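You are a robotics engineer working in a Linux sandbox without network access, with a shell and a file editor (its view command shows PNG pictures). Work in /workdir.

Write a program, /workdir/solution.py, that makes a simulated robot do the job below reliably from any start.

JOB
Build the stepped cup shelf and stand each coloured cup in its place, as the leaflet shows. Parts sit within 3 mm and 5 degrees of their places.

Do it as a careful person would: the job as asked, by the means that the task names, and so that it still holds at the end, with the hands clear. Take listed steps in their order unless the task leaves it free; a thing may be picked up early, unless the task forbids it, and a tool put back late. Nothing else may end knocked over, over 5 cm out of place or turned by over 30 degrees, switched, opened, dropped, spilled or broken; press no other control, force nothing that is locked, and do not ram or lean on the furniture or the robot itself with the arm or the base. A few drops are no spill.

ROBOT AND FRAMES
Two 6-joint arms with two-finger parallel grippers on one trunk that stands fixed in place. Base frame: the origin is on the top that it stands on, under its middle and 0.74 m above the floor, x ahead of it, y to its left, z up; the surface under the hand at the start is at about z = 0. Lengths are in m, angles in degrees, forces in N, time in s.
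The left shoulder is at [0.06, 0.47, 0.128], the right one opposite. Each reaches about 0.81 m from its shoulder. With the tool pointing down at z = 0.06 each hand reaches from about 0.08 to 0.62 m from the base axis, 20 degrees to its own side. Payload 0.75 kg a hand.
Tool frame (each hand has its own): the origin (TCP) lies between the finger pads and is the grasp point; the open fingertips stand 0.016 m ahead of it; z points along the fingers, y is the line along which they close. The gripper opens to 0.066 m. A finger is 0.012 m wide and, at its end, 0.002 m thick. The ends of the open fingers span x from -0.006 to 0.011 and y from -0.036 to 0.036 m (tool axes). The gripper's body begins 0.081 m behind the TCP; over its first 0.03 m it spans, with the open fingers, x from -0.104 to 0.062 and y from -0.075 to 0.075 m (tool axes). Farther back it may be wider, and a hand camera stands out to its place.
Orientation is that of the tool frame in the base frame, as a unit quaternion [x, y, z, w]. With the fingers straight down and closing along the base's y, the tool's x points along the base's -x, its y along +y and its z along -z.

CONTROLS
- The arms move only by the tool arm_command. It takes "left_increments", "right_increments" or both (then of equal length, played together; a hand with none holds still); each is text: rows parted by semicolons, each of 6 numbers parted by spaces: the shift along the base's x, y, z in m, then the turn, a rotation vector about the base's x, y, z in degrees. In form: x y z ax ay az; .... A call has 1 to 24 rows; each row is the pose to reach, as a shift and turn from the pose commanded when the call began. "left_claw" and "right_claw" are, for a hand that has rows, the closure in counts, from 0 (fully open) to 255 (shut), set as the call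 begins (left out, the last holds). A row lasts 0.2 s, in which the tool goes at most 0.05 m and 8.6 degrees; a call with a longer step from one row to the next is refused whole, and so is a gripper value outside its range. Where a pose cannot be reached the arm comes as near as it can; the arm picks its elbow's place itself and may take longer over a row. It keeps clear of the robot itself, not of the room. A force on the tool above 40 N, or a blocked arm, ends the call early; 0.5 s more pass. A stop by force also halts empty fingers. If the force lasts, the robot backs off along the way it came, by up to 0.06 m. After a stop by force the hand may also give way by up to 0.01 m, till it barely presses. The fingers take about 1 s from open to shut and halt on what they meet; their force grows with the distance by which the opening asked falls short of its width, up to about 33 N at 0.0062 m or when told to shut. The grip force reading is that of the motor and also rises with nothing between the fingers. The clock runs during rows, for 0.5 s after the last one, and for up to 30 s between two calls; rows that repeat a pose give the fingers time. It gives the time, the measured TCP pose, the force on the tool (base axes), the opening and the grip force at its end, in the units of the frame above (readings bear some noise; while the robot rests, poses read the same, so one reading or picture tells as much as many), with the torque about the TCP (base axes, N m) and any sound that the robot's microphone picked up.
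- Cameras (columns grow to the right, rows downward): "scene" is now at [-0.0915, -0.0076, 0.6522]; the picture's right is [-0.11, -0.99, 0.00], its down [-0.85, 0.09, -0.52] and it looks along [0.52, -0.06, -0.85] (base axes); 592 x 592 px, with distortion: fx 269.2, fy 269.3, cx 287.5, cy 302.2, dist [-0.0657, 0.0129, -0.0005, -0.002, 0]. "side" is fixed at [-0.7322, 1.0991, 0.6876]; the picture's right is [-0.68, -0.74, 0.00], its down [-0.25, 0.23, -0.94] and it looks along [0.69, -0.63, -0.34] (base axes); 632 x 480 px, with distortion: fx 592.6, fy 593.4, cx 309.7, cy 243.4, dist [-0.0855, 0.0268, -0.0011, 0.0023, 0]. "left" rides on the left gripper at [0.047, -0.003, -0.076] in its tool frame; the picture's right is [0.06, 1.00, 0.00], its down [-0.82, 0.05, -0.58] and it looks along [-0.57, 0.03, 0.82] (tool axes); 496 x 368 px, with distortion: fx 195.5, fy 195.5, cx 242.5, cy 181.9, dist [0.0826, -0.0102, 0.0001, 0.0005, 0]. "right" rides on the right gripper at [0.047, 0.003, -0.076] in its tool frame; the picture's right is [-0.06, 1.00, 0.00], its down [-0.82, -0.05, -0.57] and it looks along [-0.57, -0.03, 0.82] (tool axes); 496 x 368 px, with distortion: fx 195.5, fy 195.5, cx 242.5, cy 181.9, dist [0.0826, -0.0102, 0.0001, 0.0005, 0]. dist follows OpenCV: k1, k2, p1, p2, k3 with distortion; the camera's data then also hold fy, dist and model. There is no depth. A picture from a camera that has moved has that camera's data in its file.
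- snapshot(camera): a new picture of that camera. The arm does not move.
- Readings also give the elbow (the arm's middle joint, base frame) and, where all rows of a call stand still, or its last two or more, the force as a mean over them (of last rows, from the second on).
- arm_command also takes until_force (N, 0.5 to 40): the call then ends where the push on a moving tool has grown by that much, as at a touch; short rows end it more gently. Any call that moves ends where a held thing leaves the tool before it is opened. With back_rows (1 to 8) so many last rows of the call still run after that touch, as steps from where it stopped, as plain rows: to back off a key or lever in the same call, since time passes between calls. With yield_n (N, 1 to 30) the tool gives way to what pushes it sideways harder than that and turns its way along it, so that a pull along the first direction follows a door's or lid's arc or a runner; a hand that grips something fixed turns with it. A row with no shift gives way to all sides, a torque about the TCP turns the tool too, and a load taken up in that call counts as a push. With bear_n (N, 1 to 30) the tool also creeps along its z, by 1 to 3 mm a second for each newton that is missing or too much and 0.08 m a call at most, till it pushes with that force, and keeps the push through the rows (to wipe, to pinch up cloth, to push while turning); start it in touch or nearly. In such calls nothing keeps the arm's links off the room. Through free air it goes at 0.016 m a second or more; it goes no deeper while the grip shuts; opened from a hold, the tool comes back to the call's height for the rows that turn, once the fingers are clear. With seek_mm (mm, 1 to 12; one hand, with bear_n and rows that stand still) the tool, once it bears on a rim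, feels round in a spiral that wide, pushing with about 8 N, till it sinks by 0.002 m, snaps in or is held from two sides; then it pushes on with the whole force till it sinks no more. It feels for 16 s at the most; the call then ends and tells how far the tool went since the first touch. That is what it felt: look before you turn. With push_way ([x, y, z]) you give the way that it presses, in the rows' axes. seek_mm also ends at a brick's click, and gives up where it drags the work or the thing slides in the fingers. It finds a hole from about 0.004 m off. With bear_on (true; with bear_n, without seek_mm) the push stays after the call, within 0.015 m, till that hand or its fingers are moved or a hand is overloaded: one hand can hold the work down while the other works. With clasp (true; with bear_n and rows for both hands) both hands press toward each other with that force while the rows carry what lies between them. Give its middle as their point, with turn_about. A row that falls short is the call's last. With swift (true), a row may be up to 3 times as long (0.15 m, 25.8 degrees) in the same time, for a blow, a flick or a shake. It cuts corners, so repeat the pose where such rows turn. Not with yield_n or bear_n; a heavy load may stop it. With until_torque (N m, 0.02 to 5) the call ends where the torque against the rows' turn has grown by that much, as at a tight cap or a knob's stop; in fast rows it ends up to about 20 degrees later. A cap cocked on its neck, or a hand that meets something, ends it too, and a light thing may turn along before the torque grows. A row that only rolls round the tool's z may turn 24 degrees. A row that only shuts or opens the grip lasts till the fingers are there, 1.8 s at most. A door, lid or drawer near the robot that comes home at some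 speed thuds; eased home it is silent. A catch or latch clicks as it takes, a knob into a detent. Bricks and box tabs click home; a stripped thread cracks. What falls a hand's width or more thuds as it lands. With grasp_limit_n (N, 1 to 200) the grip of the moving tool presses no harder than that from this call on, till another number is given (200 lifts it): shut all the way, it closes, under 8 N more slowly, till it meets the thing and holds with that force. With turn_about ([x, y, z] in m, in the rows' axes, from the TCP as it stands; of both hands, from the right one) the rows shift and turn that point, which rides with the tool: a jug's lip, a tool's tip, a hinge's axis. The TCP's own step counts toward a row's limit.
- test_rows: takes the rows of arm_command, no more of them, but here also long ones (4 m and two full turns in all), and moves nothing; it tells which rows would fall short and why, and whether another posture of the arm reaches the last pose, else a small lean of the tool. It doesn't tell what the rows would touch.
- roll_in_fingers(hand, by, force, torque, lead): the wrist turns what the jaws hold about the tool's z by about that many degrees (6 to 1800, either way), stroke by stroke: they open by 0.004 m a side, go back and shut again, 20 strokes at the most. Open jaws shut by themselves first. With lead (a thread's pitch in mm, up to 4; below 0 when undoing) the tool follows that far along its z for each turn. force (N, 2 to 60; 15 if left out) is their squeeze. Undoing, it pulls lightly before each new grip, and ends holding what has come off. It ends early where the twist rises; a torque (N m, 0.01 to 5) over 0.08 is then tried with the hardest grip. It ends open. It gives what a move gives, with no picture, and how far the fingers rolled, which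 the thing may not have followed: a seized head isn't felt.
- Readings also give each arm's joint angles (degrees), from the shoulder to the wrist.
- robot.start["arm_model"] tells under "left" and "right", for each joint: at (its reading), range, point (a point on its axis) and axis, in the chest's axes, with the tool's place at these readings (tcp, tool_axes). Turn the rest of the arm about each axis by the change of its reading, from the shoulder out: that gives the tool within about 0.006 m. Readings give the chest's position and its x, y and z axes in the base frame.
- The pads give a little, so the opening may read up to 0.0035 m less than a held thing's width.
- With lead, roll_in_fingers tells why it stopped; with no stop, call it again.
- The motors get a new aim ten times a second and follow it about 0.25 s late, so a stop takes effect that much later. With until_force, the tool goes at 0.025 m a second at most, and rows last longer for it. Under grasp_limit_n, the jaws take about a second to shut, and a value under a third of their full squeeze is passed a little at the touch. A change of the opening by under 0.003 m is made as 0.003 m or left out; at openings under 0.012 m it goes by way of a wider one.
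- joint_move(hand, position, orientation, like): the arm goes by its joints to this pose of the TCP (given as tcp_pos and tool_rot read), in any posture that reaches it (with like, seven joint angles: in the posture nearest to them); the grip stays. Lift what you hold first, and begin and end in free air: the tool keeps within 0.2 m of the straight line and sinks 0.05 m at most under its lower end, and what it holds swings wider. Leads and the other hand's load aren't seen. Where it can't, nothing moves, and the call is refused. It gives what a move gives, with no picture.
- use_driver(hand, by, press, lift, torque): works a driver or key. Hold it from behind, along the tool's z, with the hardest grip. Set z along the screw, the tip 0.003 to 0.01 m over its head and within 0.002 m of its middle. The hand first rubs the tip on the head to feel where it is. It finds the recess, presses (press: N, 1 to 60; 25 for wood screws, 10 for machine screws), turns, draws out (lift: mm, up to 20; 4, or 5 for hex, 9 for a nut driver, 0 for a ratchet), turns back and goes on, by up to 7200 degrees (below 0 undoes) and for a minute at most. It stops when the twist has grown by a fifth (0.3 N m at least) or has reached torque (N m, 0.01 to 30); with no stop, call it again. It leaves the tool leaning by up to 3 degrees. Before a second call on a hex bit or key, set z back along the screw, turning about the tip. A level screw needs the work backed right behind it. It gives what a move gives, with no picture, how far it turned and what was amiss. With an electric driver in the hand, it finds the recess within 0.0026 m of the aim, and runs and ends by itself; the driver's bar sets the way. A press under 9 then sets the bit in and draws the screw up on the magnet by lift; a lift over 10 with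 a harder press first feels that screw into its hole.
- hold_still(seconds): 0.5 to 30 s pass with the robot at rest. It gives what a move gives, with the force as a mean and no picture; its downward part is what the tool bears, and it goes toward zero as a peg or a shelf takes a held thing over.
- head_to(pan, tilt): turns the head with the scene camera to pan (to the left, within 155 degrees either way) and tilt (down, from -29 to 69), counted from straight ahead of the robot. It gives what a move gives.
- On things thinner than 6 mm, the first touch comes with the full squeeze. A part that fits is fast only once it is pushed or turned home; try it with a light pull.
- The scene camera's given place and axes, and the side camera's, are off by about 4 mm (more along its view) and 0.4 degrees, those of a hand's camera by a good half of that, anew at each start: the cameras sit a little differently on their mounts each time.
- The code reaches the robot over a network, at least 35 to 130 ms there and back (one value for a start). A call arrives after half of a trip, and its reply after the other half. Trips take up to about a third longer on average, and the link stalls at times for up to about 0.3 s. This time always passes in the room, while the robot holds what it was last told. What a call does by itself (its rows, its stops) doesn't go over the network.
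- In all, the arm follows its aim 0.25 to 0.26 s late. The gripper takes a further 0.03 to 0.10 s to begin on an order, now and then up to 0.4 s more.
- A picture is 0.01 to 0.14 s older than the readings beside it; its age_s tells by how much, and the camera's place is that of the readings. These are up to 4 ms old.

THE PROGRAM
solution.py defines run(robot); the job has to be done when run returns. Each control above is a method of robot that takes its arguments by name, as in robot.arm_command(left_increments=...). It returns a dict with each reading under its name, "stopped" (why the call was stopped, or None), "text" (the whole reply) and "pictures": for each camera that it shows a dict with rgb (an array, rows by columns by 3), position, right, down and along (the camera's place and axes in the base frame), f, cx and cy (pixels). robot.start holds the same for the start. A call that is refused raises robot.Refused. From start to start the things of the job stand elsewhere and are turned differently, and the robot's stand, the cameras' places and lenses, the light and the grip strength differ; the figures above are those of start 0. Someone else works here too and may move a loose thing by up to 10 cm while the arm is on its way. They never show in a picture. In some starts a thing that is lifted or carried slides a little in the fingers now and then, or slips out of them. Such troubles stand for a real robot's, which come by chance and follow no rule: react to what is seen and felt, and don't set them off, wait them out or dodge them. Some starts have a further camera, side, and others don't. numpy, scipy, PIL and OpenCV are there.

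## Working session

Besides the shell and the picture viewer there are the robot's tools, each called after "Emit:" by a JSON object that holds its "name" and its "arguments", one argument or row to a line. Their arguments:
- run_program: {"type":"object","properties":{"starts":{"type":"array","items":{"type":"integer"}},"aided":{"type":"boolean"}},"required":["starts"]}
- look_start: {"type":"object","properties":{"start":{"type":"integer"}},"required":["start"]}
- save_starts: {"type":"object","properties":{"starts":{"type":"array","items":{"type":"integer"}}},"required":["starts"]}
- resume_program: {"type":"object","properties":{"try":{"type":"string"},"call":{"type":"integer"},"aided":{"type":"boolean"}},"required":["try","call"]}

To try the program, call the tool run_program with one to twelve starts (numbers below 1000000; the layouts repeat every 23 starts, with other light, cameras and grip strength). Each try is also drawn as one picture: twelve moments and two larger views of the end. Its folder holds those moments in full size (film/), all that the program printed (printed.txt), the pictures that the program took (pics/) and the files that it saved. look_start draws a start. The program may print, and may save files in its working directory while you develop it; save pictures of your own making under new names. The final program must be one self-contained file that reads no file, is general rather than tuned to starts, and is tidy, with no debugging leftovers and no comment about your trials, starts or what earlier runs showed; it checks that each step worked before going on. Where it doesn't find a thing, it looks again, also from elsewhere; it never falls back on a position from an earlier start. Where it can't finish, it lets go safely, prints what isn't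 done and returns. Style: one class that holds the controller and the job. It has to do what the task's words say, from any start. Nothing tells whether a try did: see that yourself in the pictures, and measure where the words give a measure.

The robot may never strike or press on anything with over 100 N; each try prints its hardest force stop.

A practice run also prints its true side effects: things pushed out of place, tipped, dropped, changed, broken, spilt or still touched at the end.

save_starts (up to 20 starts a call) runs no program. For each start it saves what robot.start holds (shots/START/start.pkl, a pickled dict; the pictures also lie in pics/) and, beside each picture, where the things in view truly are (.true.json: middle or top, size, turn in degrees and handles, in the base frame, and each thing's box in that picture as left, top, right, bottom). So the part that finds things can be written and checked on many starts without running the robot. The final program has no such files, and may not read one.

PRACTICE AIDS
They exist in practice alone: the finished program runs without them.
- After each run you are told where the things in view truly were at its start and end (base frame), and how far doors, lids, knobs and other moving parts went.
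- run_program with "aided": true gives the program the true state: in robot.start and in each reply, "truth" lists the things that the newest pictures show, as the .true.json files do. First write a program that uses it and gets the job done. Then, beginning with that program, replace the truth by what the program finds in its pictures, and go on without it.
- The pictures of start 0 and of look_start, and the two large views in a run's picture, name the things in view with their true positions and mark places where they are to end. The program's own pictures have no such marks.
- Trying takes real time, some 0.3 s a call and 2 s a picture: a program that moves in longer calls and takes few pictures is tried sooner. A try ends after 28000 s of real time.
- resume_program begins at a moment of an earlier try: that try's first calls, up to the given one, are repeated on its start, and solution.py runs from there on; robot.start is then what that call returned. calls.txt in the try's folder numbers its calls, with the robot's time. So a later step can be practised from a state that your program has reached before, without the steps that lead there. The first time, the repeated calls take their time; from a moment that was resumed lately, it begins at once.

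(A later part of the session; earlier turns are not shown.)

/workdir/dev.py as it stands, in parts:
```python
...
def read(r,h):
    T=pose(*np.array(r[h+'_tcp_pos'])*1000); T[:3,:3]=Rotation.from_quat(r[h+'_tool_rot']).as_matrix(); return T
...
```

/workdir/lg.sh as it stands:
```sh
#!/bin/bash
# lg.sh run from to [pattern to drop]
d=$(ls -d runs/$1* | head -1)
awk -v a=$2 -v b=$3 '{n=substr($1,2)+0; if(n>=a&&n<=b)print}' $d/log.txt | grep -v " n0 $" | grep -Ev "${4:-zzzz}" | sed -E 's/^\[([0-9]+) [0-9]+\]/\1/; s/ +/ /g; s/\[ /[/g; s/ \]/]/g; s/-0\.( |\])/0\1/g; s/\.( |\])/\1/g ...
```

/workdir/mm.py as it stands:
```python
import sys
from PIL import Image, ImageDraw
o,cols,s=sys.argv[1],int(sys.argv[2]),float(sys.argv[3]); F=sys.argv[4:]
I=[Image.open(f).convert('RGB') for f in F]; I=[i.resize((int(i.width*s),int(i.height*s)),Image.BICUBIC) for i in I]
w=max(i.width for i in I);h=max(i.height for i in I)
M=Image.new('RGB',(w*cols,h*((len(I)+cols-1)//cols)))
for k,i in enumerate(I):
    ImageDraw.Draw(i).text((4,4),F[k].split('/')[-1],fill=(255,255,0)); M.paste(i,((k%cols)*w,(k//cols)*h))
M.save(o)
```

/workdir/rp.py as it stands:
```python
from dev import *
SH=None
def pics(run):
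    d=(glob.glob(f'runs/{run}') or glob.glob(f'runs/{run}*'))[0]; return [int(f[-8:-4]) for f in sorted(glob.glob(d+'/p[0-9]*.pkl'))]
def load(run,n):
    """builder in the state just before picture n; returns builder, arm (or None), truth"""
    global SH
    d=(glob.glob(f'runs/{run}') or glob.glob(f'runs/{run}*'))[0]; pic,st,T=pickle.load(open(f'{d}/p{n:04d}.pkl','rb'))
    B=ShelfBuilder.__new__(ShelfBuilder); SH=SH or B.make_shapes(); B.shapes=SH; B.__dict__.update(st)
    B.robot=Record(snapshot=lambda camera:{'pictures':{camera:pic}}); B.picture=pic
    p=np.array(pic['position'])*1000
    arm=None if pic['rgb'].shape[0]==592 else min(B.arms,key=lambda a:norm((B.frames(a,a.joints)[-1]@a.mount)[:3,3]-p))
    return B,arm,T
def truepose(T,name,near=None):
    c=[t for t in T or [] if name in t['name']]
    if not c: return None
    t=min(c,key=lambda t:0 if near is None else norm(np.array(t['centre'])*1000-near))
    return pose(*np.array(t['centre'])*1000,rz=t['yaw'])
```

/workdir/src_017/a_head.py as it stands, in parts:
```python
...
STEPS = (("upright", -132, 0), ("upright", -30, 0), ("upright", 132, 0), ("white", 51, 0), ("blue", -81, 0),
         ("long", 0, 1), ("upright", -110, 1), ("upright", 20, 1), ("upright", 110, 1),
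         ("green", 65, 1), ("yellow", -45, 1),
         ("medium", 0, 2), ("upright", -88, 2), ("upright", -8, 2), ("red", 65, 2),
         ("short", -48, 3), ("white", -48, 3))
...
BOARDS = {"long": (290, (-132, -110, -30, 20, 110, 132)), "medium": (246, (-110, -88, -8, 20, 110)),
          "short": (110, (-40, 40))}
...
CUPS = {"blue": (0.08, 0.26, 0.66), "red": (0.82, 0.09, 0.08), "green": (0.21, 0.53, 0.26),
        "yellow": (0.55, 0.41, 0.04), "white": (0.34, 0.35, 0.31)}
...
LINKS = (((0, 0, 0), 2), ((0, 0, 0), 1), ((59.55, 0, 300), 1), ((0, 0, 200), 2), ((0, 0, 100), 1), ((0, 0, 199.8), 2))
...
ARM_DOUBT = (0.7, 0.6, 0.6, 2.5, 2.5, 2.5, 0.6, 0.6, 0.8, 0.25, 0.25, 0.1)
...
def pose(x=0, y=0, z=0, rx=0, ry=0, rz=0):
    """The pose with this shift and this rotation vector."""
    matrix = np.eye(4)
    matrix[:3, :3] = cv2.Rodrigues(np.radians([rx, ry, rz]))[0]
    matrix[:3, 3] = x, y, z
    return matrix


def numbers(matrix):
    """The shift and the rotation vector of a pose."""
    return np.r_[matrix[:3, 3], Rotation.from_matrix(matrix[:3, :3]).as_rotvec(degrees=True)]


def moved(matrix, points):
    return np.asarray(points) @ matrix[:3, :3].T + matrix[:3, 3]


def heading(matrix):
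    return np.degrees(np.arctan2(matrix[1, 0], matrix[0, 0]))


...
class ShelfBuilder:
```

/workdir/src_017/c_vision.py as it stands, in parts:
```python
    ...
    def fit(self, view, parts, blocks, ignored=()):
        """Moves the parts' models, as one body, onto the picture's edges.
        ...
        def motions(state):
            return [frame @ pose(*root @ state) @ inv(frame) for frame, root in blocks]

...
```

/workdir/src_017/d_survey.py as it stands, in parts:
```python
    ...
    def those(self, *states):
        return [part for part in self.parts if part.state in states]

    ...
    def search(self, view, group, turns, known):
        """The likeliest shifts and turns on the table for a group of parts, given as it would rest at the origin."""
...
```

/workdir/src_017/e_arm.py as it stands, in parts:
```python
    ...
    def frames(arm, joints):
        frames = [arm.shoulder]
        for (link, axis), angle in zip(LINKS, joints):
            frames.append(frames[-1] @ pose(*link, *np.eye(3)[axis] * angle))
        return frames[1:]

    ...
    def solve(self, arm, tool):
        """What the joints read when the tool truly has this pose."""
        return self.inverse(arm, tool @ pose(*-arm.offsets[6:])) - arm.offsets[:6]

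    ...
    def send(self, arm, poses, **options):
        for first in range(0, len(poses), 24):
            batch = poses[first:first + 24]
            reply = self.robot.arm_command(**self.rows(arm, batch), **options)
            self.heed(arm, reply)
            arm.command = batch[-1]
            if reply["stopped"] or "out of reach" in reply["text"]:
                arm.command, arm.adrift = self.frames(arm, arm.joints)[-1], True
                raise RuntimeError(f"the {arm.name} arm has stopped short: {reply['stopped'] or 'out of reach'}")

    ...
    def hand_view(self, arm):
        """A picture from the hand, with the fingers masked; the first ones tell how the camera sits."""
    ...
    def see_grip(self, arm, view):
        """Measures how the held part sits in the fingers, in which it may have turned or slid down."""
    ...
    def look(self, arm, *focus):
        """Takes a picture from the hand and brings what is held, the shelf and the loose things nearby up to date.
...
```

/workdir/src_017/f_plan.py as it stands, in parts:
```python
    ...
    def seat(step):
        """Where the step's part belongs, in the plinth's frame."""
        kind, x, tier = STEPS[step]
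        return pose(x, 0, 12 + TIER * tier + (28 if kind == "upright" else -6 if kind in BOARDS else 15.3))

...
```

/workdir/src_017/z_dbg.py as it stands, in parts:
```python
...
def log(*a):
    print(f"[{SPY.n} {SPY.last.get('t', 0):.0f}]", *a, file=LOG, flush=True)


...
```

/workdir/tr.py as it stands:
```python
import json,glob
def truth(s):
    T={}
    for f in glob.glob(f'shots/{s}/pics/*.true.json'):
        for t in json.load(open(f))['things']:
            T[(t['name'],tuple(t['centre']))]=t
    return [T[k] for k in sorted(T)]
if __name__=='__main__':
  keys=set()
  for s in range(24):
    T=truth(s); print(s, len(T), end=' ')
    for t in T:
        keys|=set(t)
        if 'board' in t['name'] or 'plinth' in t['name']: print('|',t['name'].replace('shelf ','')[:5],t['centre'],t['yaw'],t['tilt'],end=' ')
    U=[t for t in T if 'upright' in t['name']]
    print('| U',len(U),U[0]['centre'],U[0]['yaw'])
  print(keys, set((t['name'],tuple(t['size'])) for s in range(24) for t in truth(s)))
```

```bash
cd /workdir && grep -h "STOP" runs/01[5678]*/log.txt | cut -c1-220 | sed -E 's/arm_command //' | head -30; ./lg.sh 018_start20 560 600 "fit |true-est" | cut -c1-160 | head -40
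```

```text
[795 1392] STOP stopped in row 6 (right hand): the held thing left the tool; the commanded pose is now the measured one None
[62 142] STOP stopped in row 3 (right hand): the held thing left the tool; the commanded pose is now the measured one None
[56 143] STOP stopped in row 6 (right hand): the held thing left the tool; the commanded pose is now the measured one None
[64 154] STOP stopped in row 6 (left hand): the held thing left the tool; the commanded pose is now the measured one None
[45 108] STOP stopped in row 15 (right hand): the held thing left the tool; the commanded pose is now the measured one None
[567 1048] STOP stopped in row 5 (right hand): the held thing left the tool; the commanded pose is now the measured one None
561 travel right [330 -246.2 75.2] room 39
562 look right shelf True off [0.6 0.9 -1.4 -3.8 0.2 3.3 0.8 -0.4 0.4 -0.3 0.2 0] w66.0
564 settle 2 [0.9 0.6]
565 follow 1 miss [1.2 0.7] F [0.7 1.4 2.1]
566 claw (0, 200) w57.0 f 32.6
567 STOP arm_command stopped in row 5 (right hand): the held thing left the tool; the commanded pose is now the measured one None
567 TROUBLE the right arm has stopped short: stopped in row 5 (right hand): the held thing left the tool; the commanded pose is now the measured one
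567 RECOVER
568 claw (66,) w66.0 f 0.1
569 follow 1 miss [2.2 7.5] F [-0.5 -0.1 -4.2]
569 ===== build_in 15 cpu 72
572 travel right [200.5 69.7 267.2] room 32
573 look right shelf True off [0.6 1 -1.4 -3.8 0.3 3.3 0.9 -0.3 0.4 -0.3 0.2 0] w66.0
573 PICK short right lean -30 ease 1.00 cost 0.34 [322.3 -247 17.7]
576 travel right [327.4 -247.9 78] room 35
577 look right shelf True off [0.6 1 -1.4 -3.8 0.3 3.3 1 -0.3 0.4 -0.2 0.2 0] w66.0
580 settle 3 [1.1 0.1]
581 follow 1 miss [1.3 1] F [1.6 0.2 1.2]
582 claw (0, 200) w57.0 f 32.9
583 follow 1 miss [1 1.4] F [-1 -0.3 -4.2]
583 PUT short 
586 travel right [126.2 59.4 270.7] room 31
587 look right shelf True off [0.6 0.9 -1.3 -3.9 0.3 3.3 0.8 -0.1 0.5 -0.3 0.2 0] w57.0
592 settle 4 [0.2 1.3]
593 follow 1 miss [2.1 10.7] F [4 8.6 6.8]
595 look right shelf True off [0.6 0.9 -1.3 -3.9 0.3 3.3 0.7 -0.1 0.5 -0.3 0.2 0] w57.0
598 settle 2 [0.7 0.1]
599 follow 1 miss [0.8 1.4] F [2.8 9.1 2.9]
600 follow 1 miss [1.3 3.1] F [3.4 7.7 4.1]
```

```bash
cd /workdir && cat t21.py | head -30; python3 t21.py 01[78] 2>&1 | cut -c1-170 | tail -30
```

```text
"""unexplained moves of things in the truth: t21.py RUNPREFIX"""
import pickle,sys,glob,numpy as np
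from numpy.linalg import norm
for d in sorted(glob.glob(f'runs/{sys.argv[1]}*')):
    prev=None
    for n,nm,k,r in pickle.load(open(d+'/calls.pkl','rb')):
        T=r.get('truth')
        if not T or 'left_tcp_pos' not in r: continue
        H=[np.array(r[h+'_tcp_pos'])*1000 for h in('left','right')]
        if prev and len(prev[0])==len(T):
            for t,u in zip(T,prev[0]):
                c,c0=np.array(t['centre'])*1000,np.array(u['centre'])*1000
                near=min(min(norm(h-c) for h in H),min(norm(h-c0) for h in prev[1]))
                if t['name']==u['name'] and norm(c-c0)>4 and near>(170 if 'plinth' in t['name'] else 45) and not any(norm(np.array(v['centre'])*1000-c)<3 for v in prev[0]):
                    print(d[5:],n,t['name'],c0,(c-c0),'yaw',u['yaw'],t['yaw'],'near %.0f'%near)
        prev=T,H
017_start1 30 long shelf board [ 158. -131.    6.] [ -5. -27.   0.] yaw -95.0 -95.0 near 55
017_start1 31 long shelf board [ 153. -158.    6.] [ -8. -44.   0.] yaw -95.0 -95.0 near 55
017_start1 150 medium shelf board [ 220. -430.    6.] [-1.  1. 50.] yaw -93.0 -93.0 near 49
017_start1 151 medium shelf board [ 219. -429.   56.] [120. 195.  86.] yaw -93.0 -91.0 near 49
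017_start1 152 medium shelf board [ 339. -234.  142.] [ -1. 175. -93.] yaw -91.0 -91.0 near 53
017_start1 154 medium shelf board [338. -59.  49.] [  0.   1. -37.] yaw -91.0 -90.0 near 55
017_start11 89 glazed cup [36. 87. 15.] [ 40. -36.   0.] yaw 152.0 154.0 near 79
017_start3 275 shelf upright [206. 141. 120.] [-1. -4.  1.] yaw 89.0 89.0 near 134
017_start3 276 shelf upright [205. 137. 121.] [ 1.  4. -1.] yaw 89.0 89.0 near 134
017_start4 348 glazed cup [ 456. -104.   15.] [-42.  -7.   0.] yaw -142.0 -140.0 near 73
017_start4 350 glazed cup [ 414. -111.   15.] [-32.  -4.   0.] yaw -140.0 -140.0 near 73
017_start4 407 medium shelf board [199.  28. 154.] [ 1. -4.  0.] yaw -91.0 -91.0 near 111
017_start4 408 medium shelf board [200.  24. 154.] [-1.  4.  0.] yaw -91.0 -91.0 near 111
017_start6 283 long shelf board [169.  32.  86.] [ 0. -4.  1.] yaw -86.0 -86.0 near 127
017_start9 387 shelf upright [189.  60.  52.] [-82.  -5. -17.] yaw 94.0 94.0 near 90
017_start9 387 shelf upright [ 200. -101.   52.] [-184.  -13.  -19.] yaw 94.0 94.0 near 125
017_start9 388 shelf upright [  16. -114.   33.] [-3. -1. -4.] yaw 94.0 94.0 near 211
017_start9 398 glazed cup [185. 108.  39.] [-1. -7.  0.] yaw 4.0 3.0 near 102
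018_start13 58 glazed cup [301. 141.  15.] [ 1. 21.  0.] yaw 8.0 -27.0 near 313
018_start13 59 glazed cup [302. 162.  15.] [ 0. 24.  0.] yaw -27.0 -57.0 near 321
018_start22 314 shelf upright [158. 138. 120.] [ 0. -4.  1.] yaw 92.0 92.0 near 125
018_start22 315 shelf upright [158. 134. 121.] [ 0.  4. -1.] yaw 92.0 92.0 near 125
018_start22 318 shelf upright [158. 138. 120.] [ 0. -5.  1.] yaw 92.0 92.0 near 125
018_start22 318 long shelf board [161.  28.  86.] [ 0. -4.  1.] yaw -88.0 -88.0 near 60
018_start22 319 shelf upright [158. 133. 121.] [ 0.  5. -1.] yaw 92.0 92.0 near 125
018_start22 319 long shelf board [161.  24.  87.] [ 0.  4. -1.] yaw -88.0 -88.0 near 60
```

```bash
cd /workdir && for r in runs/01[78]*; do grep -B6 "TROUBLE the shelf is not" $r/log.txt | grep "fit plinth\|travel\|PUT" | tail -6 | sed -E "s/^/$(basename $r | cut -c10-) /; s/ +/ /g" | cut -c1-120; done; for r in runs/01[78]*; do grep -A9 "TROUBLE the shelf is not" $r/log.txt | grep "fit plinth" | sed -E "s/^/A $(basename $r | cut -c10-) /; s/ +/ /g" | cut -c1-120; done
```

```text
9 [142 270] PUT white 
9 [143 274] travel left [194.8 -20.9 85.6] room 36
9 [144 274] fit plinth 4 m0.19 n207 [-0.2 -1.2 -0.3 -0. -0.1 -0. ]
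9 [169 335] PUT blue 
9 [171 344] travel left [187. 111.2 86.5] room 16
9 [172 344] fit plinth 5 m0.17 n336 [-1.2 -1.7 0.1 -0.1 0. 0. ]
13 [421 766] PUT yellow 
13 [422 767] travel right [179.3 -10.8 154.1] room 33
13 [423 767] fit plinth 11 m0.20 n327 [ 0.1 0. -0.3 -0. -0. 0. ]
16 [376 679] travel left [280. 480. 300.] room 32
16 [378 687] travel right [205.2 -3.1 269.9] room 29
16 [379 687] fit plinth 16 m0.24 n259 [ 0.4 -1. -0.2 0. 0. 0.1]
19 [38 105] travel left [184.3 -27.1 68.5] room 28
19 [39 105] fit plinth 1 m0.00 n328 [-0. 0.1 0. 0. -0. 0. ]
20 [18 58] travel left [298.8 71.6 224.2] room 125
20 [19 58] fit plinth 1 m0.22 n131 [ -5.6 -21.9 -7.2 -3.6 0.4 1.9]
20 [233 432] PUT long 
20 [237 451] travel right [132.3 17.3 134. ] room 30
20 [238 451] fit plinth 6 m0.12 n159 [ 0. 0. -0. -0. 0. -0.]
20 [310 579] fit plinth 7 m0.23 n225 [-0.6 0.9 -0.1 0. -0. -0.1]
A 9 [150 295] fit plinth 4 m0.47 n386 [-0.9 0.1 -0.4 -0.2 -0. -0.2]
A 9 [178 364] fit plinth 5 m0.45 n380 [-0.2 -0.2 -0.2 -0.1 -0. -0.2]
A 13 [429 785] fit plinth 11 m0.48 n384 [ 0.4 -0.5 0. 0. 0. -0. ]
A 16 [384 693] fit plinth 16 m0.42 n401 [-2. -1. -0.1 0. 0. 0. ]
A 16 [386 696] fit plinth 16 m0.42 n257 [ 0.2 -0. -0.1 0. -0. 0. ]
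A 19 [45 115] fit plinth 1 m0.01 n314 [ 0. -1.4 -0. -0. -0. -0.7]
A 20 [24 64] fit plinth 1 m0.39 n128 [-10.8 -22.3 -5.8 -3.4 0.2 1.9]
A 20 [245 473] fit plinth 6 m0.37 n334 [-0.2 1.1 0.1 0. -0. 0.2]
A 20 [316 595] fit plinth 7 m0.56 n245 [-0.1 0.1 0.6 0. 0.1 0.2]
```

```bash
cd /workdir && cat > t33.py <<'E'
"""relative error (true - est) of the held part against the shelf at each look while putting; t33.py RUNS"""
import re
from rp import *
np.set_printoptions(precision=1,suppress=True,floatmode='fixed',linewidth=200)
SEATS=np.array([ShelfBuilder.seat(i)[:3,3] for i in range(len(STEPS))])
def shelf_truth(T,est,yaw=None):
    P=truepose(T,'plinth')
    if P is None: return None,None
    if P[:2,0]@est[:2,0]<0: P=P@pose(rz=180)
    pts=[(np.zeros(2),P[:2,3])]
    for t in T:
        if 'upright' in t['name'] or 'board' in t['name']:
            c=np.array(t['centre'])*1000; l=moved(inv(P),c); s=SEATS[norm(SEATS-l,axis=1).argmin()]
            if norm(s-l)<4: pts.append((s[:2],c[:2]))
    a,b=np.array(pts).transpose(1,0,2); am,bm=a.mean(0),b.mean(0)
    good=np.ptp(a[:,0])>200
    if good:
        u=(a-am)[:,0]@(b-bm); yaw=np.degrees(np.arctan2(u[1],u[0]))
    elif yaw is None: yaw=heading(P)
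    Q=pose(rz=yaw); Q[:2,3]=bm-Q[:2,:2]@am; Q[2,3]=12
    return Q,(yaw if good else None)
def looks(d):
    """(call, kind, first) of the looks between PUT into a seat and release"""
    cur=None
    for l in open(d+'/log.txt'):
        m=re.search(r'\] PUT (\w+) $',l)
        if m: cur=[m[1],0]
        elif cur and ('claw' in l or 'TROUBLE' in l): cur=None
        elif cur and '  look ' in l:
            yield int(l[1:].split()[0]),cur[0],cur[1]; cur[1]+=1
def rel(B,arm,T,yaw):
    Q,y=shelf_truth(T,B.plinth.pose,yaw); part=arm.held
    c=truepose(T,'cup' if part.kind in CUPS else 'upright' if part.kind=='upright' else part.kind,part.pose[:3,3])
    if Q is None or c is None or norm((c-part.pose)[:3,3])>15: return None,y
    return moved(inv(Q),c[:3,3])-moved(inv(B.plinth.pose),part.pose[:3,3]),y
def cases(runs):
    for d in sorted(glob.glob(f'runs/{runs}*')):
        yaw=None
        for n,kind,k in list(looks(d))[::-1]:
            if not glob.glob(f'{d}/p{n:04d}.pkl'): continue
            B,arm,T=load(d[5:],n)
            if not T: continue
            Q,y=shelf_truth(T,B.plinth.pose,yaw); yaw=y if y is not None else yaw
            yield d[5:],n,kind,k,yaw
if __name__=='__main__':
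    R={}
    for run,n,kind,k,yaw in cases(sys.argv[1]):
        if k>1: continue
        B,arm,T=load(run,n)
        try: B.look(arm,B.plinth)
        except RuntimeError: continue
        e,_=rel(B,arm,T,yaw)
        if e is None: continue
        key='cup' if kind in CUPS else kind+str(STEPS[arm.held.step][2])*(kind=='upright')
        R.setdefault((key,k),[]).append(e)
        if kind in BOARDS and k==0: print(run,n,kind,arm.name,e,'side %.0f'%moved(inv(B.plinth.pose),arm.held.pose[:3,3])[1])
    for key,v in sorted(R.items()): print(key,len(v),'mean',np.mean(v,0),'sd',np.std(v,0))
E
export OMP_NUM_THREADS=1 OPENBLAS_NUM_THREADS=1; time python3 t33.py 01[78]
```

```text
017_start0 378 medium right [1.0 0.3 0.6] side -76
017_start0 245 long right [ 0.9 -0.1  1.9] side -77
017_start1 437 medium right [ 0.2 -0.4  1.5] side -77
017_start1 302 long right [1.0 0.6 0.2] side 75
017_start10 440 medium right [-0.4  0.5 -0.4] side -76
017_start10 290 long right [ 0.1 -0.1 -0.1] side 77
017_start11 391 medium right [ 0.4  0.0 -0.0] side -71
017_start11 253 long right [-0.3 -0.2 -0.1] side 77
017_start3 386 medium right [ 0.8 -0.3  0.8] side -75
017_start3 225 long right [0.4 0.1 1.2] side -74
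017_start4 382 medium right [-0.4  0.4  0.6] side -75
017_start4 257 long right [ 0.5 -0.3  0.5] side -78
017_start6 391 medium right [-1.1 -0.9  0.2] side 75
017_start6 254 long right [-0.2  0.1  0.3] side 76
017_start9 358 long right [-0.2 -1.6 -2.0] side 73
017_start9 208 long right [-0.2 -1.4  0.3] side 73
018_start12 359 medium right [ 0.1  1.5 -0.0] side 72
018_start12 201 long right [ 0.2 -0.3  0.7] side -75
018_start13 476 medium right [ 1.2 -0.4 -0.9] side 76
018_start13 241 long right [ 0.5  0.4 -1.6] side 77
018_start14 393 medium right [-0.1  0.5 -0.7] side -74
018_start14 253 long right [-0.2 -0.8 -0.2] side 75
018_start15 401 medium right [-0.8 -0.3  0.1] side 77
018_start15 269 long left [-0.6  0.7 -1.3] side 75
018_start16 306 medium left [-0.1  0.6 -0.4] side 76
018_start16 177 long right [-0.5  1.7 -0.6] side 75
018_start18 309 medium right [-1.3 -0.3  1.2] side 76
018_start18 178 long right [-0.1  0.2 -0.7] side 75
018_start20 467 medium right [-0.9  1.3 -0.2] side -77
018_start20 251 long right [-2.2  3.1  1.8] side -76
018_start21 384 medium right [-0.4  1.1  1.1] side 75
018_start21 229 long right [0.0 0.7 0.1] side 77
018_start22 434 medium right [0.7 0.4 0.7] side -74
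018_start22 243 long right [0.4 0.9 1.0] side -77
('cup', 0) 103 mean [ 0.0  0.1 -0.1] sd [0.7 0.7 0.8]
('long', 0) 18 mean [-0.0  0.2  0.1] sd [0.7 1.0 1.0]
('long', 1) 6 mean [-0.1 -0.0 -0.1] sd [0.8 1.2 1.1]
('medium', 0) 16 mean [-0.1  0.2  0.3] sd [0.7 0.6 0.7]
('medium', 1) 3 mean [0.4 0.3 0.4] sd [0.3 0.3 0.8]
('upright0', 0) 51 mean [-0.1  0.2  0.2] sd [0.8 0.7 1.0]
('upright0', 1) 7 mean [0.1 0.1 0.4] sd [0.8 0.5 0.5]
('upright1', 0) 48 mean [-0.4  0.3  0.1] sd [0.9 0.5 0.8]
('upright1', 1) 8 mean [-0.6  0.3  0.2] sd [0.8 0.5 0.4]
('upright2', 0) 32 mean [-0.4  0.3  0.4] sd [0.9 0.5 0.6]
('upright2', 1) 11 mean [-0.5  0.3  0.2] sd [0.8 0.3 0.6]
real	2m5.662s
user	2m4.589s
sys	0m0.368s
```

```bash
cd /workdir && cat > t34.py <<'E'
"""extract per picture: joints, load, tool pose in the plinth frame with information; t34.py RUN…"""
from rp import *
from t33 import shelf_truth
for d in [d for r in sys.argv[1:] for d in sorted(glob.glob(f'runs/{r}'))]:
    out=[]
    for n in pics(d[5:]+'/'):
        B,arm,T=load(d[5:],n)
        if arm is None or not T or B.shelf_lost: continue
        view=B.hand_view(arm)
        if norm((B.plinth.pose-view.eye)[:2,3])>380: continue
        if arm.held: B.see_grip(arm,view)
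        tool=B.tool(arm); shelf=B.those('built'); root=np.diag([4,4,4,1.2,1.2,1.2])
        r=B.fit(view,shelf,[(tool,root)])
        if r.count<60 or r.match<0.3: continue
        P=inv(r.motions[0]@B.plinth.pose)@tool
        info=inv(root)@(inv(r.spread)-np.eye(6))@inv(root)
        Q,y=shelf_truth(T,B.plinth.pose)
        out.append(dict(n=n,arm=arm.name,q=arm.joints,load=arm.held and arm.held.kind,grip=arm.grip,P=P,info=info,match=r.match,count=r.count,Q=Q,yaw=y,built=len(shelf),plinth=B.plinth.pose,shifts=len(arm.shifts),off=arm.offsets.copy()))
    pickle.dump(out,open(f'v/m_{d[5:]}.pkl','wb')); print(d,len(out),flush=True)
E
export OMP_NUM_THREADS=1 OPENBLAS_NUM_THREADS=1; (timeout 560 python3 t34.py '017_start[0134]' 017_start6 017_start10 017_start11 018_start12 > v/l1 2>&1 &  timeout 560 python3 t34.py '018_start1[34568]' '018_start2*' > v/l2 2>&1; wait); cat v/l1 v/l2
```

```text
runs/017_start0 56
runs/017_start1 62
runs/017_start3 58
runs/017_start4 56
runs/017_start6 53
runs/017_start10 67
runs/017_start11 57
runs/018_start12 53
runs/018_start13 65
runs/018_start14 58
runs/018_start15 49
runs/018_start16 43
runs/018_start18 46
runs/018_start20 66
runs/018_start21 49
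runs/018_start22 61
```

```bash
cd /workdir && cat > t35.py <<'E'
from dev import *
from scipy.optimize import least_squares
np.set_printoptions(precision=2,suppress=True,linewidth=200)
MASS={'long':1.2,'medium':1.0,'short':.45,'upright':.2,None:0}
def torques(arm,q,load):
    F=ShelfBuilder.frames(arm,q); ax=[F[i][:3,LINKS[i][1]] for i in range(6)]
    def tq(p,upto): return np.array([np.cross(p-F[i][:3,3],(0,0,-1))@ax[i]*(i<=upto) for i in range(6)])/1000
    up=tq((F[1][:3,3]+F[2][:3,3])/2,1); fo=tq((F[2][:3,3]+F[4][:3,3])/2,3); ha=tq(moved(F[5],(0,0,-120)),5)
    side=tq(moved(F[5],(50,0,-120)),5)-ha
    return 8*up+8*fo+8*ha, 8*side, tq(F[5][:3,3],5)*MASS.get(load,.3)
def fit(M,name,model):
    arm=Record(shoulder=pose(60,470*(1 if name=='left' else -1),128))
    M=[m for m in M if m['arm']==name and m['built']>1 and m['shifts']>2 and m['Q'] is not None]
    Q=np.median([numbers(m['Q']) for m in M if m['yaw'] is not None],0); 
    M=[m for m in M if norm(m['Q'][:2,3]-Q[:2])<1.5]
    T=[torques(arm,m['q'],m['load']) for m in M]
    W=[np.linalg.cholesky(inv(inv(m['info']+np.eye(6)*1e-3)+np.diag([.3,.3,.3,.08,.08,.08])**2)).T for m in M]
    prior=np.r_[ARM_DOUBT,.5,.5,.2,np.array([1e-6,.3,.5,1,1,1])*('f' in model)+1e-6,.5*('s' in model)+1e-6,2*('l' in model)+1e-6,np.full(12,.5*('c' in model))+1e-6,np.full(6,.3*('b' in model))+1e-6]
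    def res(x,raw=False):
        x=x*prior; out=[]
        for m,t,w in zip(M,T,W):
            q=m['q']; dq=x[:6]+x[15:21]*(t[0]+x[21]*t[1]+(1+x[22])*t[2])+x[23:29]*np.sin(np.radians(q))+x[29:35]*np.cos(np.radians(q))+x[35:41]*np.tanh(t[0]*10)
            tool=ShelfBuilder.frames(arm,q+dq)[-1]@pose(*x[6:12])
            e=numbers(inv(m['P'])@inv(pose(*Q)@pose(x[12],x[13],rz=x[14]))@tool)
            out.append(e if raw else w@e)
        return np.array(out) if raw else np.r_[np.ravel(out),x/prior]
    r=least_squares(res,np.zeros(len(prior)),loss='soft_l1',f_scale=2,max_nfev=8)
    return len(M),2*r.cost/len(M),r.x*prior,res(r.x,True)
if __name__=='__main__':
  for f in sorted(glob.glob('v/m_*.pkl'))[int(sys.argv[1])::2]:
    M=pickle.load(open(f,'rb'))
    for name in('left','right'):
        R=[fit(M,name,k) for k in sys.argv[2:]]
        print(f[4:-4],name[0],R[0][0],*['%.1f'%r[1] for r in R],R[-1][2][16:23],np.median(np.abs(R[-1][3]),0)*1.48,flush=True)
E
export OMP_NUM_THREADS=1 OPENBLAS_NUM_THREADS=1; (timeout 560 python3 t35.py 0 o c b f fsl > v/l1 2>&1 &  timeout 560 python3 t35.py 1 o c b f fsl > v/l2 2>&1; wait); cat v/l1 v/l2
```

```text
017_start0 l 36 6.0 6.4 5.9 3.3 3.3 [-0.   -0.03 -0.52  0.17  0.04 -0.03  0.4 ] [0.34 0.37 0.76 0.22 0.16 0.11]
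017_start0 r 9 7.8 4.0 7.5 15.6 15.6 [-0.03 -0.05  0.06 -0.09  0.    0.01  0.  ] [1.24 2.17 1.84 0.63 0.4  0.19]
017_start10 l 34 4.3 3.8 4.3 4.3 4.3 [-0.   -0.11 -0.19  0.25  0.01 -0.12 -0.11] [0.4  0.51 0.83 0.2  0.21 0.13]
017_start10 r 20 5.3 5.5 5.3 5.3 5.3 [ 0.02 -0.07 -0.11  0.11 -0.   -0.   -0.  ] [0.76 0.84 0.44 0.37 0.2  0.1 ]
017_start3 l 33 7.8 9.3 9.5 5.4 5.4 [ 0.01  0.06  0.16  0.18 -0.   -0.05 -0.  ] [0.66 0.53 0.79 0.2  0.14 0.21]
017_start3 r 12 7.7 6.4 7.1 5.8 5.8 [ 0.03 -0.05 -0.27  0.41 -0.   -0.01  0.06] [0.93 0.58 0.6  0.27 0.22 0.22]
017_start6 l 33 5.7 4.9 5.7 5.6 5.6 [-0.02 -0.03  0.22 -0.08 -0.    0.21 -0.42] [0.4  0.84 0.75 0.17 0.2  0.16]
017_start6 r 7 5.7 4.8 5.1 8.3 8.3 [ 0.01  0.16  0.12 -0.18 -0.    0.02  0.06] [0.75 1.88 1.03 1.18 0.21 0.14]
018_start13 l 41 9.0 9.9 9.3 11.4 11.4 [ 0.07 -0.05 -0.   -0.01 -0.   -0.01 -0.02] [0.55 0.76 0.68 0.25 0.31 0.27]
018_start13 r 14 4.2 4.0 4.1 15.6 15.6 [ 0.03 -0.04  0.01 -0.04  0.   -0.   -0.01] [0.84 2.09 0.48 1.09 0.26 0.32]
018_start15 l 27 9.5 7.0 8.7 17.7 17.7 [ 0.01  0.09  0.05 -0.03  0.    0.01 -0.01] [1.2  1.59 1.07 0.51 0.26 0.17]
018_start15 r 8 4.3 3.0 4.2 3.7 3.8 [ 0.01 -0.    0.7   0.67  0.   -0.21 -0.04] [0.29 0.26 0.33 0.23 0.11 0.35]
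018_start18 l 29 4.9 8.1 4.5 12.6 12.7 [ 0.02 -0.05 -0.53 -0.12 -0.   -0.07  0.08] [0.77 1.41 0.35 0.65 0.33 0.19]
018_start18 r 8 3.3 3.1 3.3 2.3 2.3 [-0.03  0.11  0.43  0.91 -0.   -0.02  0.03] [0.66 0.65 0.43 0.25 0.18 0.14]
018_start21 l 29 12.4 10.4 5.8 5.6 5.6 [-0.01 -0.    0.3  -0.1  -0.   -0.01  0.03] [0.29 0.47 0.84 0.31 0.23 0.09]
018_start21 r 7 11.5 10.1 10.9 11.9 11.9 [-0.11  0.11  0.02 -0.03  0.   -0.   -0.13] [1.73 0.74 0.93 0.57 0.8  0.19]
017_start1 l 31 7.2 6.4 6.6 6.6 6.6 [ 0.02 -0.07 -0.29  0.16 -0.   -0.13 -0.07] [0.64 0.68 0.74 0.18 0.19 0.19]
017_start1 r 13 6.9 7.4 6.7 6.7 6.7 [-0.01  0.08  0.1   0.45 -0.01 -0.08 -0.45] [0.6  0.77 1.2  0.26 0.25 0.14]
017_start11 l 36 14.6 4.1 13.8 16.1 16.1 [-0.01  0.09  0.1   0.08 -0.   -0.01  0.  ] [2.07 0.56 1.27 0.32 0.72 0.17]
017_start11 r 9 5.9 5.4 5.8 2.7 2.8 [ 0.02 -0.03  0.2  -0.16  0.01 -0.01 -0.21] [0.29 0.71 0.54 0.26 0.2  0.16]
017_start4 l 29 5.0 15.9 4.9 13.9 13.9 [-0.04  0.07  0.01 -0.04 -0.    0.   -0.  ] [0.79 1.76 0.83 0.97 0.4  0.26]
017_start4 r 12 8.8 8.0 8.2 5.5 5.5 [-0.05  0.14 -0.03 -0.35  0.    0.01 -0.05] [0.35 0.86 0.57 0.28 0.13 0.11]
018_start12 l 27 5.2 4.6 4.9 4.9 4.8 [ 0.01 -0.09 -0.6   0.42 -0.03 -0.44 -0.01] [0.28 0.75 0.93 0.2  0.21 0.24]
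018_start12 r 18 4.1 3.5 3.8 3.9 3.9 [-0.01 -0.03 -0.22  0.55  0.   -0.02 -0.01] [0.46 0.78 0.65 0.11 0.16 0.14]
018_start14 l 34 4.8 4.4 4.8 5.6 5.6 [ 0.02  0.07  0.42 -0.04  0.   -0.03 -0.04] [0.74 1.15 1.13 0.19 0.22 0.15]
018_start14 r 12 5.0 3.1 4.7 5.7 6.4 [-0.03  0.08 -0.15  1.18 -0.01 -0.67 -0.17] [0.94 0.71 0.44 0.1  0.1  0.27]
018_start16 l 26 2.7 2.4 2.8 2.5 2.5 [ 0.03 -0.09  0.25  0.44  0.   -0.14 -0.  ] [0.44 0.4  0.42 0.16 0.32 0.09]
018_start16 r 8 11.0 8.9 9.0 8.5 8.9 [ 0.03  0.12 -2.78  0.32  0.01 -0.18  0.24] [0.84 0.93 0.82 0.19 0.49 0.24]
018_start20 l 33 16.3 16.0 13.7 6.8 6.7 [ 0.02 -0.2   1.01  0.27 -0.    0.12  0.09] [0.5  0.73 0.84 0.34 0.23 0.16]
018_start20 r 20 4.0 3.0 4.0 3.6 3.8 [-0.08 -0.14  0.21  0.61 -0.02  0.18 -0.46] [0.61 0.23 0.66 0.1  0.22 0.14]
018_start22 l 39 8.4 11.1 8.4 11.3 11.3 [ 0.02  0.08  0.05 -0.21  0.    0.    0.  ] [0.76 1.59 0.66 0.41 0.3  0.16]
018_start22 r 9 4.6 3.8 4.2 13.0 13.0 [-0.02 -0.11  0.03 -0.05 -0.    0.01  0.02] [1.52 1.41 0.49 0.89 0.49 0.25]
```

```bash
cd /workdir && python3 - <<'E'
s=open('t35.py').read()
a=s.index("    r=least_squares"); b=s.index("if __name__")
s=s[:a]+'''    x=np.zeros(len(prior)); x[:12]=M[-1]['off']/prior[:12]; act=np.flatnonzero(prior>1e-4)
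    for it in range(2):
        r0=res(x); J=np.transpose([(res(x+1e-3*np.eye(len(x))[i])-r0)/1e-3 for i in act]); dx=np.zeros(len(act))
        for k in range(12):
            r=r0+J@dx; w=np.r_[np.repeat(1/(1+(r[:6*len(M)].reshape(-1,6)**2).sum(1)/12),6),np.ones(len(x))] if k else np.ones(len(r))
            dx=-np.linalg.solve(J.T*w@J,J.T*w@r0)
        x[act]+=dx
    r=res(x); c=(r[:6*len(M)].reshape(-1,6)**2).sum(1)
    ev=(12*np.log1p(c/12)).sum()+x@x+np.linalg.slogdet(J.T*w@J)[1]
    return len(M),ev,x*prior,res(x,True)
'''+s[b:]
s=s.replace("*['%.1f'%r[1] for r in R],R[-1][2][16:23],np.median(np.abs(R[-1][3]),0)*1.48","'%.0f'%R[0][1],*['%.0f'%(r[1]-R[0][1]) for r in R[1:]],R[3][2][16:21],R[2][2][36:41]")
open('t35.py','w').write(s)
E
export OMP_NUM_THREADS=1 OPENBLAS_NUM_THREADS=1; (timeout 560 python3 t35.py 0 o c b f fsl fb > v/l1 2>&1 &  timeout 560 python3 t35.py 1 o c b f fsl fb > v/l2 2>&1; wait); cat v/l1 v/l2 | sed -E 's/ +/ /g'
```

```text
017_start0 l 36 180 22 6 14 15 17 [-0. -0.01 -0.51 0.08 0. ] [ 0.08 -0.07 -0.07 0.02 0. ]
017_start0 r 9 112 -14 -13 -11 3 -15 [ 0.03 -0.29 2.2 -0.3 0. ] [-0.09 0.03 0.54 -0.1 0. ]
017_start10 l 34 202 10 7 12 14 17 [ 0. -0.11 -0.27 0.28 0. ] [ 0.01 -0.01 -0.04 -0. 0. ]
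017_start10 r 20 132 12 4 9 9 13 [-0.03 0.01 -0.18 -0.41 0. ] [ 0.04 -0.01 -0.03 -0.09 0. ]
017_start3 l 33 178 21 4 12 12 15 [ 0.01 -0. -0.52 -0.29 0. ] [-0.01 0.01 -0.08 -0.06 0. ]
017_start3 r 12 111 6 1 8 9 10 [ 0. -0. -0.95 0.44 0. ] [ 0.01 -0.08 -0.28 0.1 0. ]
017_start6 l 33 229 10 7 13 13 16 [-0.01 -0.02 0.19 -0.07 0. ] [-0.01 -0.02 -0.02 -0.03 0. ]
017_start6 r 7 84 6 -0 5 6 5 [-0.02 0.15 0.87 -0.27 0. ] [-0.01 0.13 0.27 -0.13 0. ]
018_start13 l 41 357 8 2 11 12 12 [-0. -0.02 -0.12 -0.47 0. ] [ 0.18 -0.07 -0.05 -0.11 0. ]
018_start13 r 14 111 12 3 8 9 11 [ 0. -0.02 0.26 0.42 0. ] [0.03 0.03 0.1 0.06 0. ]
018_start15 l 27 274 -22 -5 -10 -7 -10 [-0.04 -0.23 0.48 -0.56 0. ] [ 0.07 0.05 0.03 -0.18 0. ]
018_start15 r 8 83 7 -1 7 7 7 [ 0.01 -0.02 0.67 0.58 0. ] [ 0.05 -0.09 0.24 0.15 0. ]
018_start18 l 29 184 12 4 9 10 13 [ 0.02 -0.06 -0.78 -0.14 0. ] [-0.07 -0.04 -0.13 -0.06 0. ]
018_start18 r 8 67 4 -2 2 3 2 [-0.04 0.11 0.7 1.04 0. ] [ 0.01 -0.01 0.19 0.38 0. ]
018_start21 l 29 188 4 6 9 10 12 [-0.01 -0.16 -0.2 0.49 0. ] [-0.03 0.02 -0.05 0.01 0. ]
018_start21 r 7 86 2 1 5 7 5 [-0.03 0.23 0.44 0.4 0. ] [-0.17 0.08 0.04 0.05 0. ]
017_start1 l 31 239 12 6 11 11 14 [ 0.02 -0.07 0.03 0.14 0. ] [-0.1 -0.05 -0.03 0.01 0. ]
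017_start1 r 13 129 10 2 9 10 11 [ 0.02 0.02 -0.02 0.41 0. ] [-0.08 0.01 0. 0.2 0. ]
017_start11 l 36 278 -30 1 -3 1 -1 [ 0.04 -0.14 1.07 -0.17 0. ] [-0.05 0.05 0.11 -0.08 0. ]
017_start11 r 9 75 10 1 7 7 8 [ 0.02 -0.03 0.32 0.08 0. ] [ 0.08 -0.08 0.15 -0. 0. ]
017_start4 l 29 185 9 5 10 10 11 [ 0. -0.12 0.59 0.28 0. ] [-0.05 0.07 0.09 0.02 0. ]
017_start4 r 12 97 4 4 9 10 12 [ 0.01 0.02 0.42 -0.51 0. ] [-0.08 0.05 0.06 -0.08 0. ]
018_start12 l 27 184 12 3 10 11 13 [ 0.01 -0.07 -0.75 0.33 0. ] [-0.06 -0.01 -0.15 0.05 0. ]
018_start12 r 18 110 5 1 6 7 7 [-0.05 -0.01 0.11 0.55 0. ] [ 0.06 -0.02 -0.04 0.2 0. ]
018_start14 l 34 218 13 7 11 11 15 [ 0.02 -0.09 0.46 0.27 0. ] [-0. 0. 0.05 -0. 0. ]
018_start14 r 12 111 -6 -0 5 28 6 [-0.03 0.07 -0.47 0.69 0. ] [-0.01 0.06 -0.17 0.2 0. ]
018_start16 l 26 130 16 6 9 10 13 [ 0.03 -0.09 0.15 0.42 0. ] [ 0.04 -0.09 0.01 0.05 0. ]
018_start16 r 8 113 -3 -9 2 5 -7 [ 0.04 0.11 -1.9 -0.07 0. ] [-0. 0.16 -0.51 0.16 0. ]
018_start20 l 33 303 -2 5 -0 1 4 [ 0.02 -0.3 0.53 0.39 0. ] [ 0.13 -0.06 0.06 -0.05 0. ]
018_start20 r 20 136 2 3 1 3 2 [-0.06 -0.15 0.43 0.38 0. ] [ 0.13 -0.14 0.1 0.08 0. ]
018_start22 l 39 324 13 7 9 9 12 [ 0.03 -0.1 0.01 0.27 0. ] [ 0.02 0.06 -0.04 0. 0. ]
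018_start22 r 9 83 1 1 3 4 5 [ 0.02 -0.23 0.98 -0.18 0. ] [-0.03 -0.12 0.2 -0.1 0. ]
```

```bash
cd /workdir && python3 - <<'E'
import pickle,glob
from dev import *
from t33 import shelf_truth
np.set_printoptions(precision=1,suppress=True,linewidth=200)
C=pickle.load(open('runs/017_start9/calls.pkl','rb'))
Q=None
for n,nm,k,r in C:
    T=r.get('truth') or []
    if n==208: Q,_=shelf_truth(T,pose(rz=-86))
    if (208<=n<=250 or 352<=n<=388) and nm=='arm_command':
        b=[t for t in T if 'long' in t['name']][0]; c=moved(inv(Q),np.array(b['centre'])*1000)-(0,0,74)
        U=sorted([(*moved(inv(Q),np.array(t['centre'])*1000)[:2].round(1),t['tilt']) for t in T if 'upright' in t['name'] and abs(moved(inv(Q),np.array(t['centre'])*1000)[1])<30])
        if c[2]<20: print(n,c,'y%.0f t%s'%(b['yaw'],b['tilt']),'F',np.round(inv(Q)[:3,:3]@r['right_contact_force']),*['(%.1f %.1f t%d)'%(u[0]-s,u[1],u[2]) for u,s in zip(U,(-132,-30,132))])
print(heading(Q))
E
```

```text
210 [-1.2 -2.7 14.0] y-86 t0 F [-2.0  2.0  0.0] (-0.3 -0.3 t0) (0.0 0.2 t0) (0.3 -0.2 t0)
211 [-0.2 -2.7 13.0] y-86 t0 F [-5.0  1.0 -2.0] (-0.3 -0.3 t0) (0.0 0.2 t0) (0.3 -0.2 t0)
212 [-0.1 -1.7 13.0] y-86 t0 F [-6.0  2.0 -2.0] (-0.3 -0.3 t0) (0.0 0.2 t0) (0.3 -0.2 t0)
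213 [-1.1 -1.7 14.0] y-86 t0 F [-9.0  4.0 -1.0] (-0.3 -0.3 t0) (0.0 0.2 t0) (0.3 -0.2 t0)
214 [-1.1 -1.7 15.0] y-86 t0 F [ 1.0  0.0 -4.0] (-0.3 -0.3 t0) (0.0 0.2 t0) (0.3 -0.2 t0)
215 [-4.1 -1.5 10.0] y-86 t3 F [-5.0  1.0  8.0] (-0.3 -0.3 t0) (-1.0 0.3 t2) (-1.7 -0.1 t3)
219 [-0.2 -2.7 17.0] y-86 t0 F [-2.0  0.0  0.0] (-0.3 -0.3 t0) (0.0 0.2 t0) (-0.7 -0.1 t0)
220 [-3.2 -2.5 11.0] y-86 t1 F [-3.0  0.0  7.0] (-0.3 -0.3 t0) (-2.0 0.3 t3) (-1.7 -0.1 t2)
224 [ 0.8 -2.8 17.0] y-86 t0 F [-1.0  0.0  1.0] (-0.3 -0.3 t0) (0.0 0.2 t0) (-0.7 -0.1 t0)
225 [-2.2 -2.6 10.0] y-86 t1 F [-4.0  1.0  8.0] (-0.3 -0.3 t0) (-2.0 0.3 t3) (-0.7 -0.1 t1)
229 [-3.2 -2.5 16.0] y-86 t0 F [-2.0  0.0  1.0] (-0.3 -0.3 t0) (0.0 0.2 t0) (-0.7 -0.1 t0)
230 [-2.2 -2.6 15.0] y-86 t0 F [ 4.0 -1.0 -2.0] (-0.3 -0.3 t0) (0.0 0.2 t0) (-0.7 -0.1 t0)
231 [-5.1 -2.4 11.0] y-86 t0 F [-5.0  2.0 10.0] (-1.3 -0.2 t2) (-1.0 0.3 t2) (-1.7 -0.1 t2)
235 [-1.1 -1.7 14.0] y-86 t0 F [-2.0 -0.0  1.0] (-0.3 -0.3 t0) (0.0 0.2 t0) (-0.7 -0.1 t0)
236 [ 1.0 -0.8 13.0] y-86 t1 F [ 7.0 -3.0 -3.0] (-0.3 -0.3 t0) (0.0 0.2 t0) (-0.7 -0.1 t0)
237 [-0.0 -0.7 15.0] y-86 t0 F [ 6.0 -2.0 -4.0] (-0.3 -0.3 t0) (0.0 0.2 t0) (-0.7 -0.1 t0)
238 [-2.1 -1.6  6.0] y-86 t2 F [-1.0  0.0  3.0] (-0.3 -0.3 t0) (-1.1 -0.7 t2) (-1.7 0.9 t2)
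239 [-4.1 -1.5  6.0] y-86 t2 F [-4.0  0.0 11.0] (-0.3 -0.3 t1) (-2.1 -0.7 t3) (-1.7 -0.1 t3)
243 [-1.2 -3.7 17.0] y-85 t0 F [-1.0 -0.0  1.0] (-0.3 -0.3 t0) (-0.1 -0.8 t0) (-0.7 0.9 t0)
244 [-1.2 -2.7 14.0] y-86 t0 F [-7.0  2.0 -0.0] (-0.3 -0.3 t0) (-0.1 -0.8 t0) (-0.7 0.9 t0)
245 [-0.2 -3.7 14.0] y-86 t0 F [-2.0 -0.0 -2.0] (-0.3 -0.3 t0) (-0.1 -0.8 t0) (-0.7 0.9 t0)
246 [-0.2 -3.7 14.0] y-86 t0 F [ 2.0 -1.0 -3.0] (-0.3 -0.3 t0) (-0.1 -0.8 t0) (-0.7 0.9 t0)
247 [-1.2 -3.7 15.0] y-86 t0 F [-2.0  1.0 -2.0] (-0.3 -0.3 t0) (-0.1 -0.8 t0) (-0.7 0.9 t0)
248 [-5.2 -3.4 10.0] y-85 t2 F [-6.0  1.0 10.0] (-0.3 -0.3 t0) (-2.1 -0.7 t3) (-2.7 -0.0 t4)
352 [429.1 144.1 -68.0] y-1 t0 F [-1.0  1.0  2.0] (-0.3 -0.3 t0) (0.0 0.2 t0) (-0.7 -0.1 t0)
353 [427.1 144.2 -68.0] y-1 t0 F [-1.0 -1.0  4.0] (-0.3 -0.3 t0) (0.0 0.2 t0) (-0.7 -0.1 t0)
354 [429.1 143.1 -18.0] y-1 t1 F [ 1.0 -1.0 -5.0] (-0.3 -0.3 t0) (0.0 0.2 t0) (-0.7 -0.1 t0)
360 [-2.0 -0.6 15.0] y-86 t1 F [-9.0  3.0  0.0] (-0.3 -0.3 t0) (0.0 0.2 t0) (-0.7 -0.1 t0)
361 [ 0.9 -1.8 13.0] y-86 t1 F [-4.0  1.0 -1.0] (-0.3 -0.3 t0) (0.0 0.2 t0) (-0.7 -0.1 t0)
362 [-0.2 -2.7 13.0] y-86 t0 F [-3.0  2.0 -3.0] (-0.3 -0.3 t0) (0.0 0.2 t0) (-0.7 -0.1 t0)
363 [-1.1 -1.7  6.0] y-86 t2 F [-6.0  3.0 10.0] (-0.3 -0.3 t0) (-1.1 -0.7 t1) (-0.7 0.9 t1)
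364 [-2.1 -1.6  6.0] y-86 t2 F [-5.0  2.0 13.0] (-1.3 -0.2 t1) (-1.1 -0.7 t2) (-1.7 0.9 t2)
368 [ 0.9 -1.8 13.0] y-86 t1 F [-3.0  1.0  0.0] (-0.3 -0.3 t0) (-0.1 -0.8 t0) (-0.7 -0.1 t0)
369 [ 0.8 -2.8 13.0] y-85 t1 F [-2.0  0.0 -3.0] (-0.3 -0.3 t0) (-0.1 -0.8 t0) (-0.7 -0.1 t0)
370 [-0.2 -2.7 14.0] y-86 t1 F [ 1.0 -1.0 -2.0] (-0.3 -0.3 t0) (-0.1 -0.8 t0) (-0.7 -0.1 t0)
371 [-0.1 -1.7 16.0] y-86 t1 F [10.0 -4.0 -3.0] (-0.3 -0.3 t0) (-0.1 -0.8 t0) (-0.7 -0.1 t0)
372 [-2.1 -1.6  6.0] y-86 t2 F [-4.0  1.0  6.0] (-0.3 -0.3 t0) (-1.1 -0.7 t2) (-0.7 -0.1 t2)
373 [-2.1 -1.6  6.0] y-86 t2 F [-4.0  1.0 13.0] (-0.3 -0.3 t0) (-1.1 -0.7 t2) (-1.7 -0.1 t2)
377 [ 0.8 -2.8 14.0] y-86 t1 F [-2.0  0.0  0.0] (-0.3 -0.3 t0) (-0.1 -0.8 t0) (-0.7 -0.1 t0)
378 [-1.1 -1.7  9.0] y-86 t4 F [-5.0  2.0 11.0] (-0.3 -0.3 t0) (-1.1 -0.7 t1) (-0.7 -0.1 t1)
382 [-2.1 -1.6 15.0] y-86 t1 F [ 4.0 -1.0 -1.0] (-0.3 -0.3 t0) (-0.1 -0.8 t0) (-0.7 -0.1 t0)
383 [-2.1 -1.6 13.0] y-86 t1 F [-10.0   3.0   2.0] (-0.3 -0.3 t0) (-0.1 -0.8 t0) (-0.7 -0.1 t0)
384 [-3.1 -1.5 11.0] y-86 t1 F [-9.0  3.0  8.0] (-1.3 -0.2 t2) (-0.1 -0.8 t0) (-0.7 -0.1 t0)
385 [28.0 60.6 -7.0] y-86 t4 F [-0.0 -0.0  1.0] (-1.3 -0.2 t2) (-0.1 -0.8 t0) (-0.7 -0.1 t0)
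387 [27.5 -8.5 -9.0] y-86 t8 F [ 6.0 -2.0  0.0] (-0.3 -0.3 t0)
388 [14.7 -5.7 -7.0] y-86 t3 F [-4.0  1.0 -3.0] (-2.3 -0.1 t4)
-86.32516890445339
```

```bash
cd /workdir && ./lg.sh 017_start9 373 398 | cut -c1-130; python3 mm.py v/a.jpg 2 0.6 runs/017_start9/o0208.jpg runs/017_start9/o0380.jpg
```

```text
373 follow 1 miss [2.6 9.8] F [0.8 4.2 13.2]
375 fit long 1 m0.61 n256 [0.1 0 -0.1 -0.1 2.1 0]
375 fit plinth 6 m0.39 n148 [-0.1 -0.1 0 0 0 0]
375 look right shelf True off [0.2 -0.4 0.3 -2 0.4 1 0.6 0.1 0 -0.2 0.1 0] w57.3
375 plinth true-est [-2 1.6 0 0.4]
375 held true-est [-3 0.4 -2.2] yaw -86/-86.6 tilt 2/2.1
377 settle 1 [0.5 0.1]
378 follow 1 miss [2 7.3] F [1.6 5.2 11.1]
380 fit long 1 m0.63 n248 [0.1 0 0 -0.1 3.5 0]
380 fit plinth 6 m0.42 n192 [0 0.2 0.2 0 0 0]
380 look right shelf True off [0.2 -0.4 0.3 -2 0.4 1.1 0.6 0.1 0 -0.2 0.1 0] w57.3
380 plinth true-est [-2 1.6 0 0.4]
380 held true-est [-2.7 0.3 -2] yaw -86/-86.5 tilt 3/3.3
383 settle 2 [0.2 -1.8]
384 follow 1 miss [1.5 9.2] F [2 9.6 8.1]
386 fit long 1 m0.67 n221 [0.5 0 0 0.1 9 -0.2]
386 fit plinth 6 m0.42 n125 [0.3 0.2 0.2 0 0 0]
386 look right shelf True off [0.2 -0.3 0.3 -2 0.4 1 0.7 0.1 -0.3 -0.2 0.1 0] w57.5
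386 plinth true-est [-2.2 1.3 0 0.3]
386 held true-est [-2.6 -0.2 -1.1] yaw -86/-87.0 tilt 4/4.3
397 settle 10 [14.2 -19.9]
397 TROUBLE the right hand does not get to its place
397 RECOVER
398 follow 1 miss [38.9 -46.6] F [-0.5 -0.7 1.2]
398 PUT long 
```

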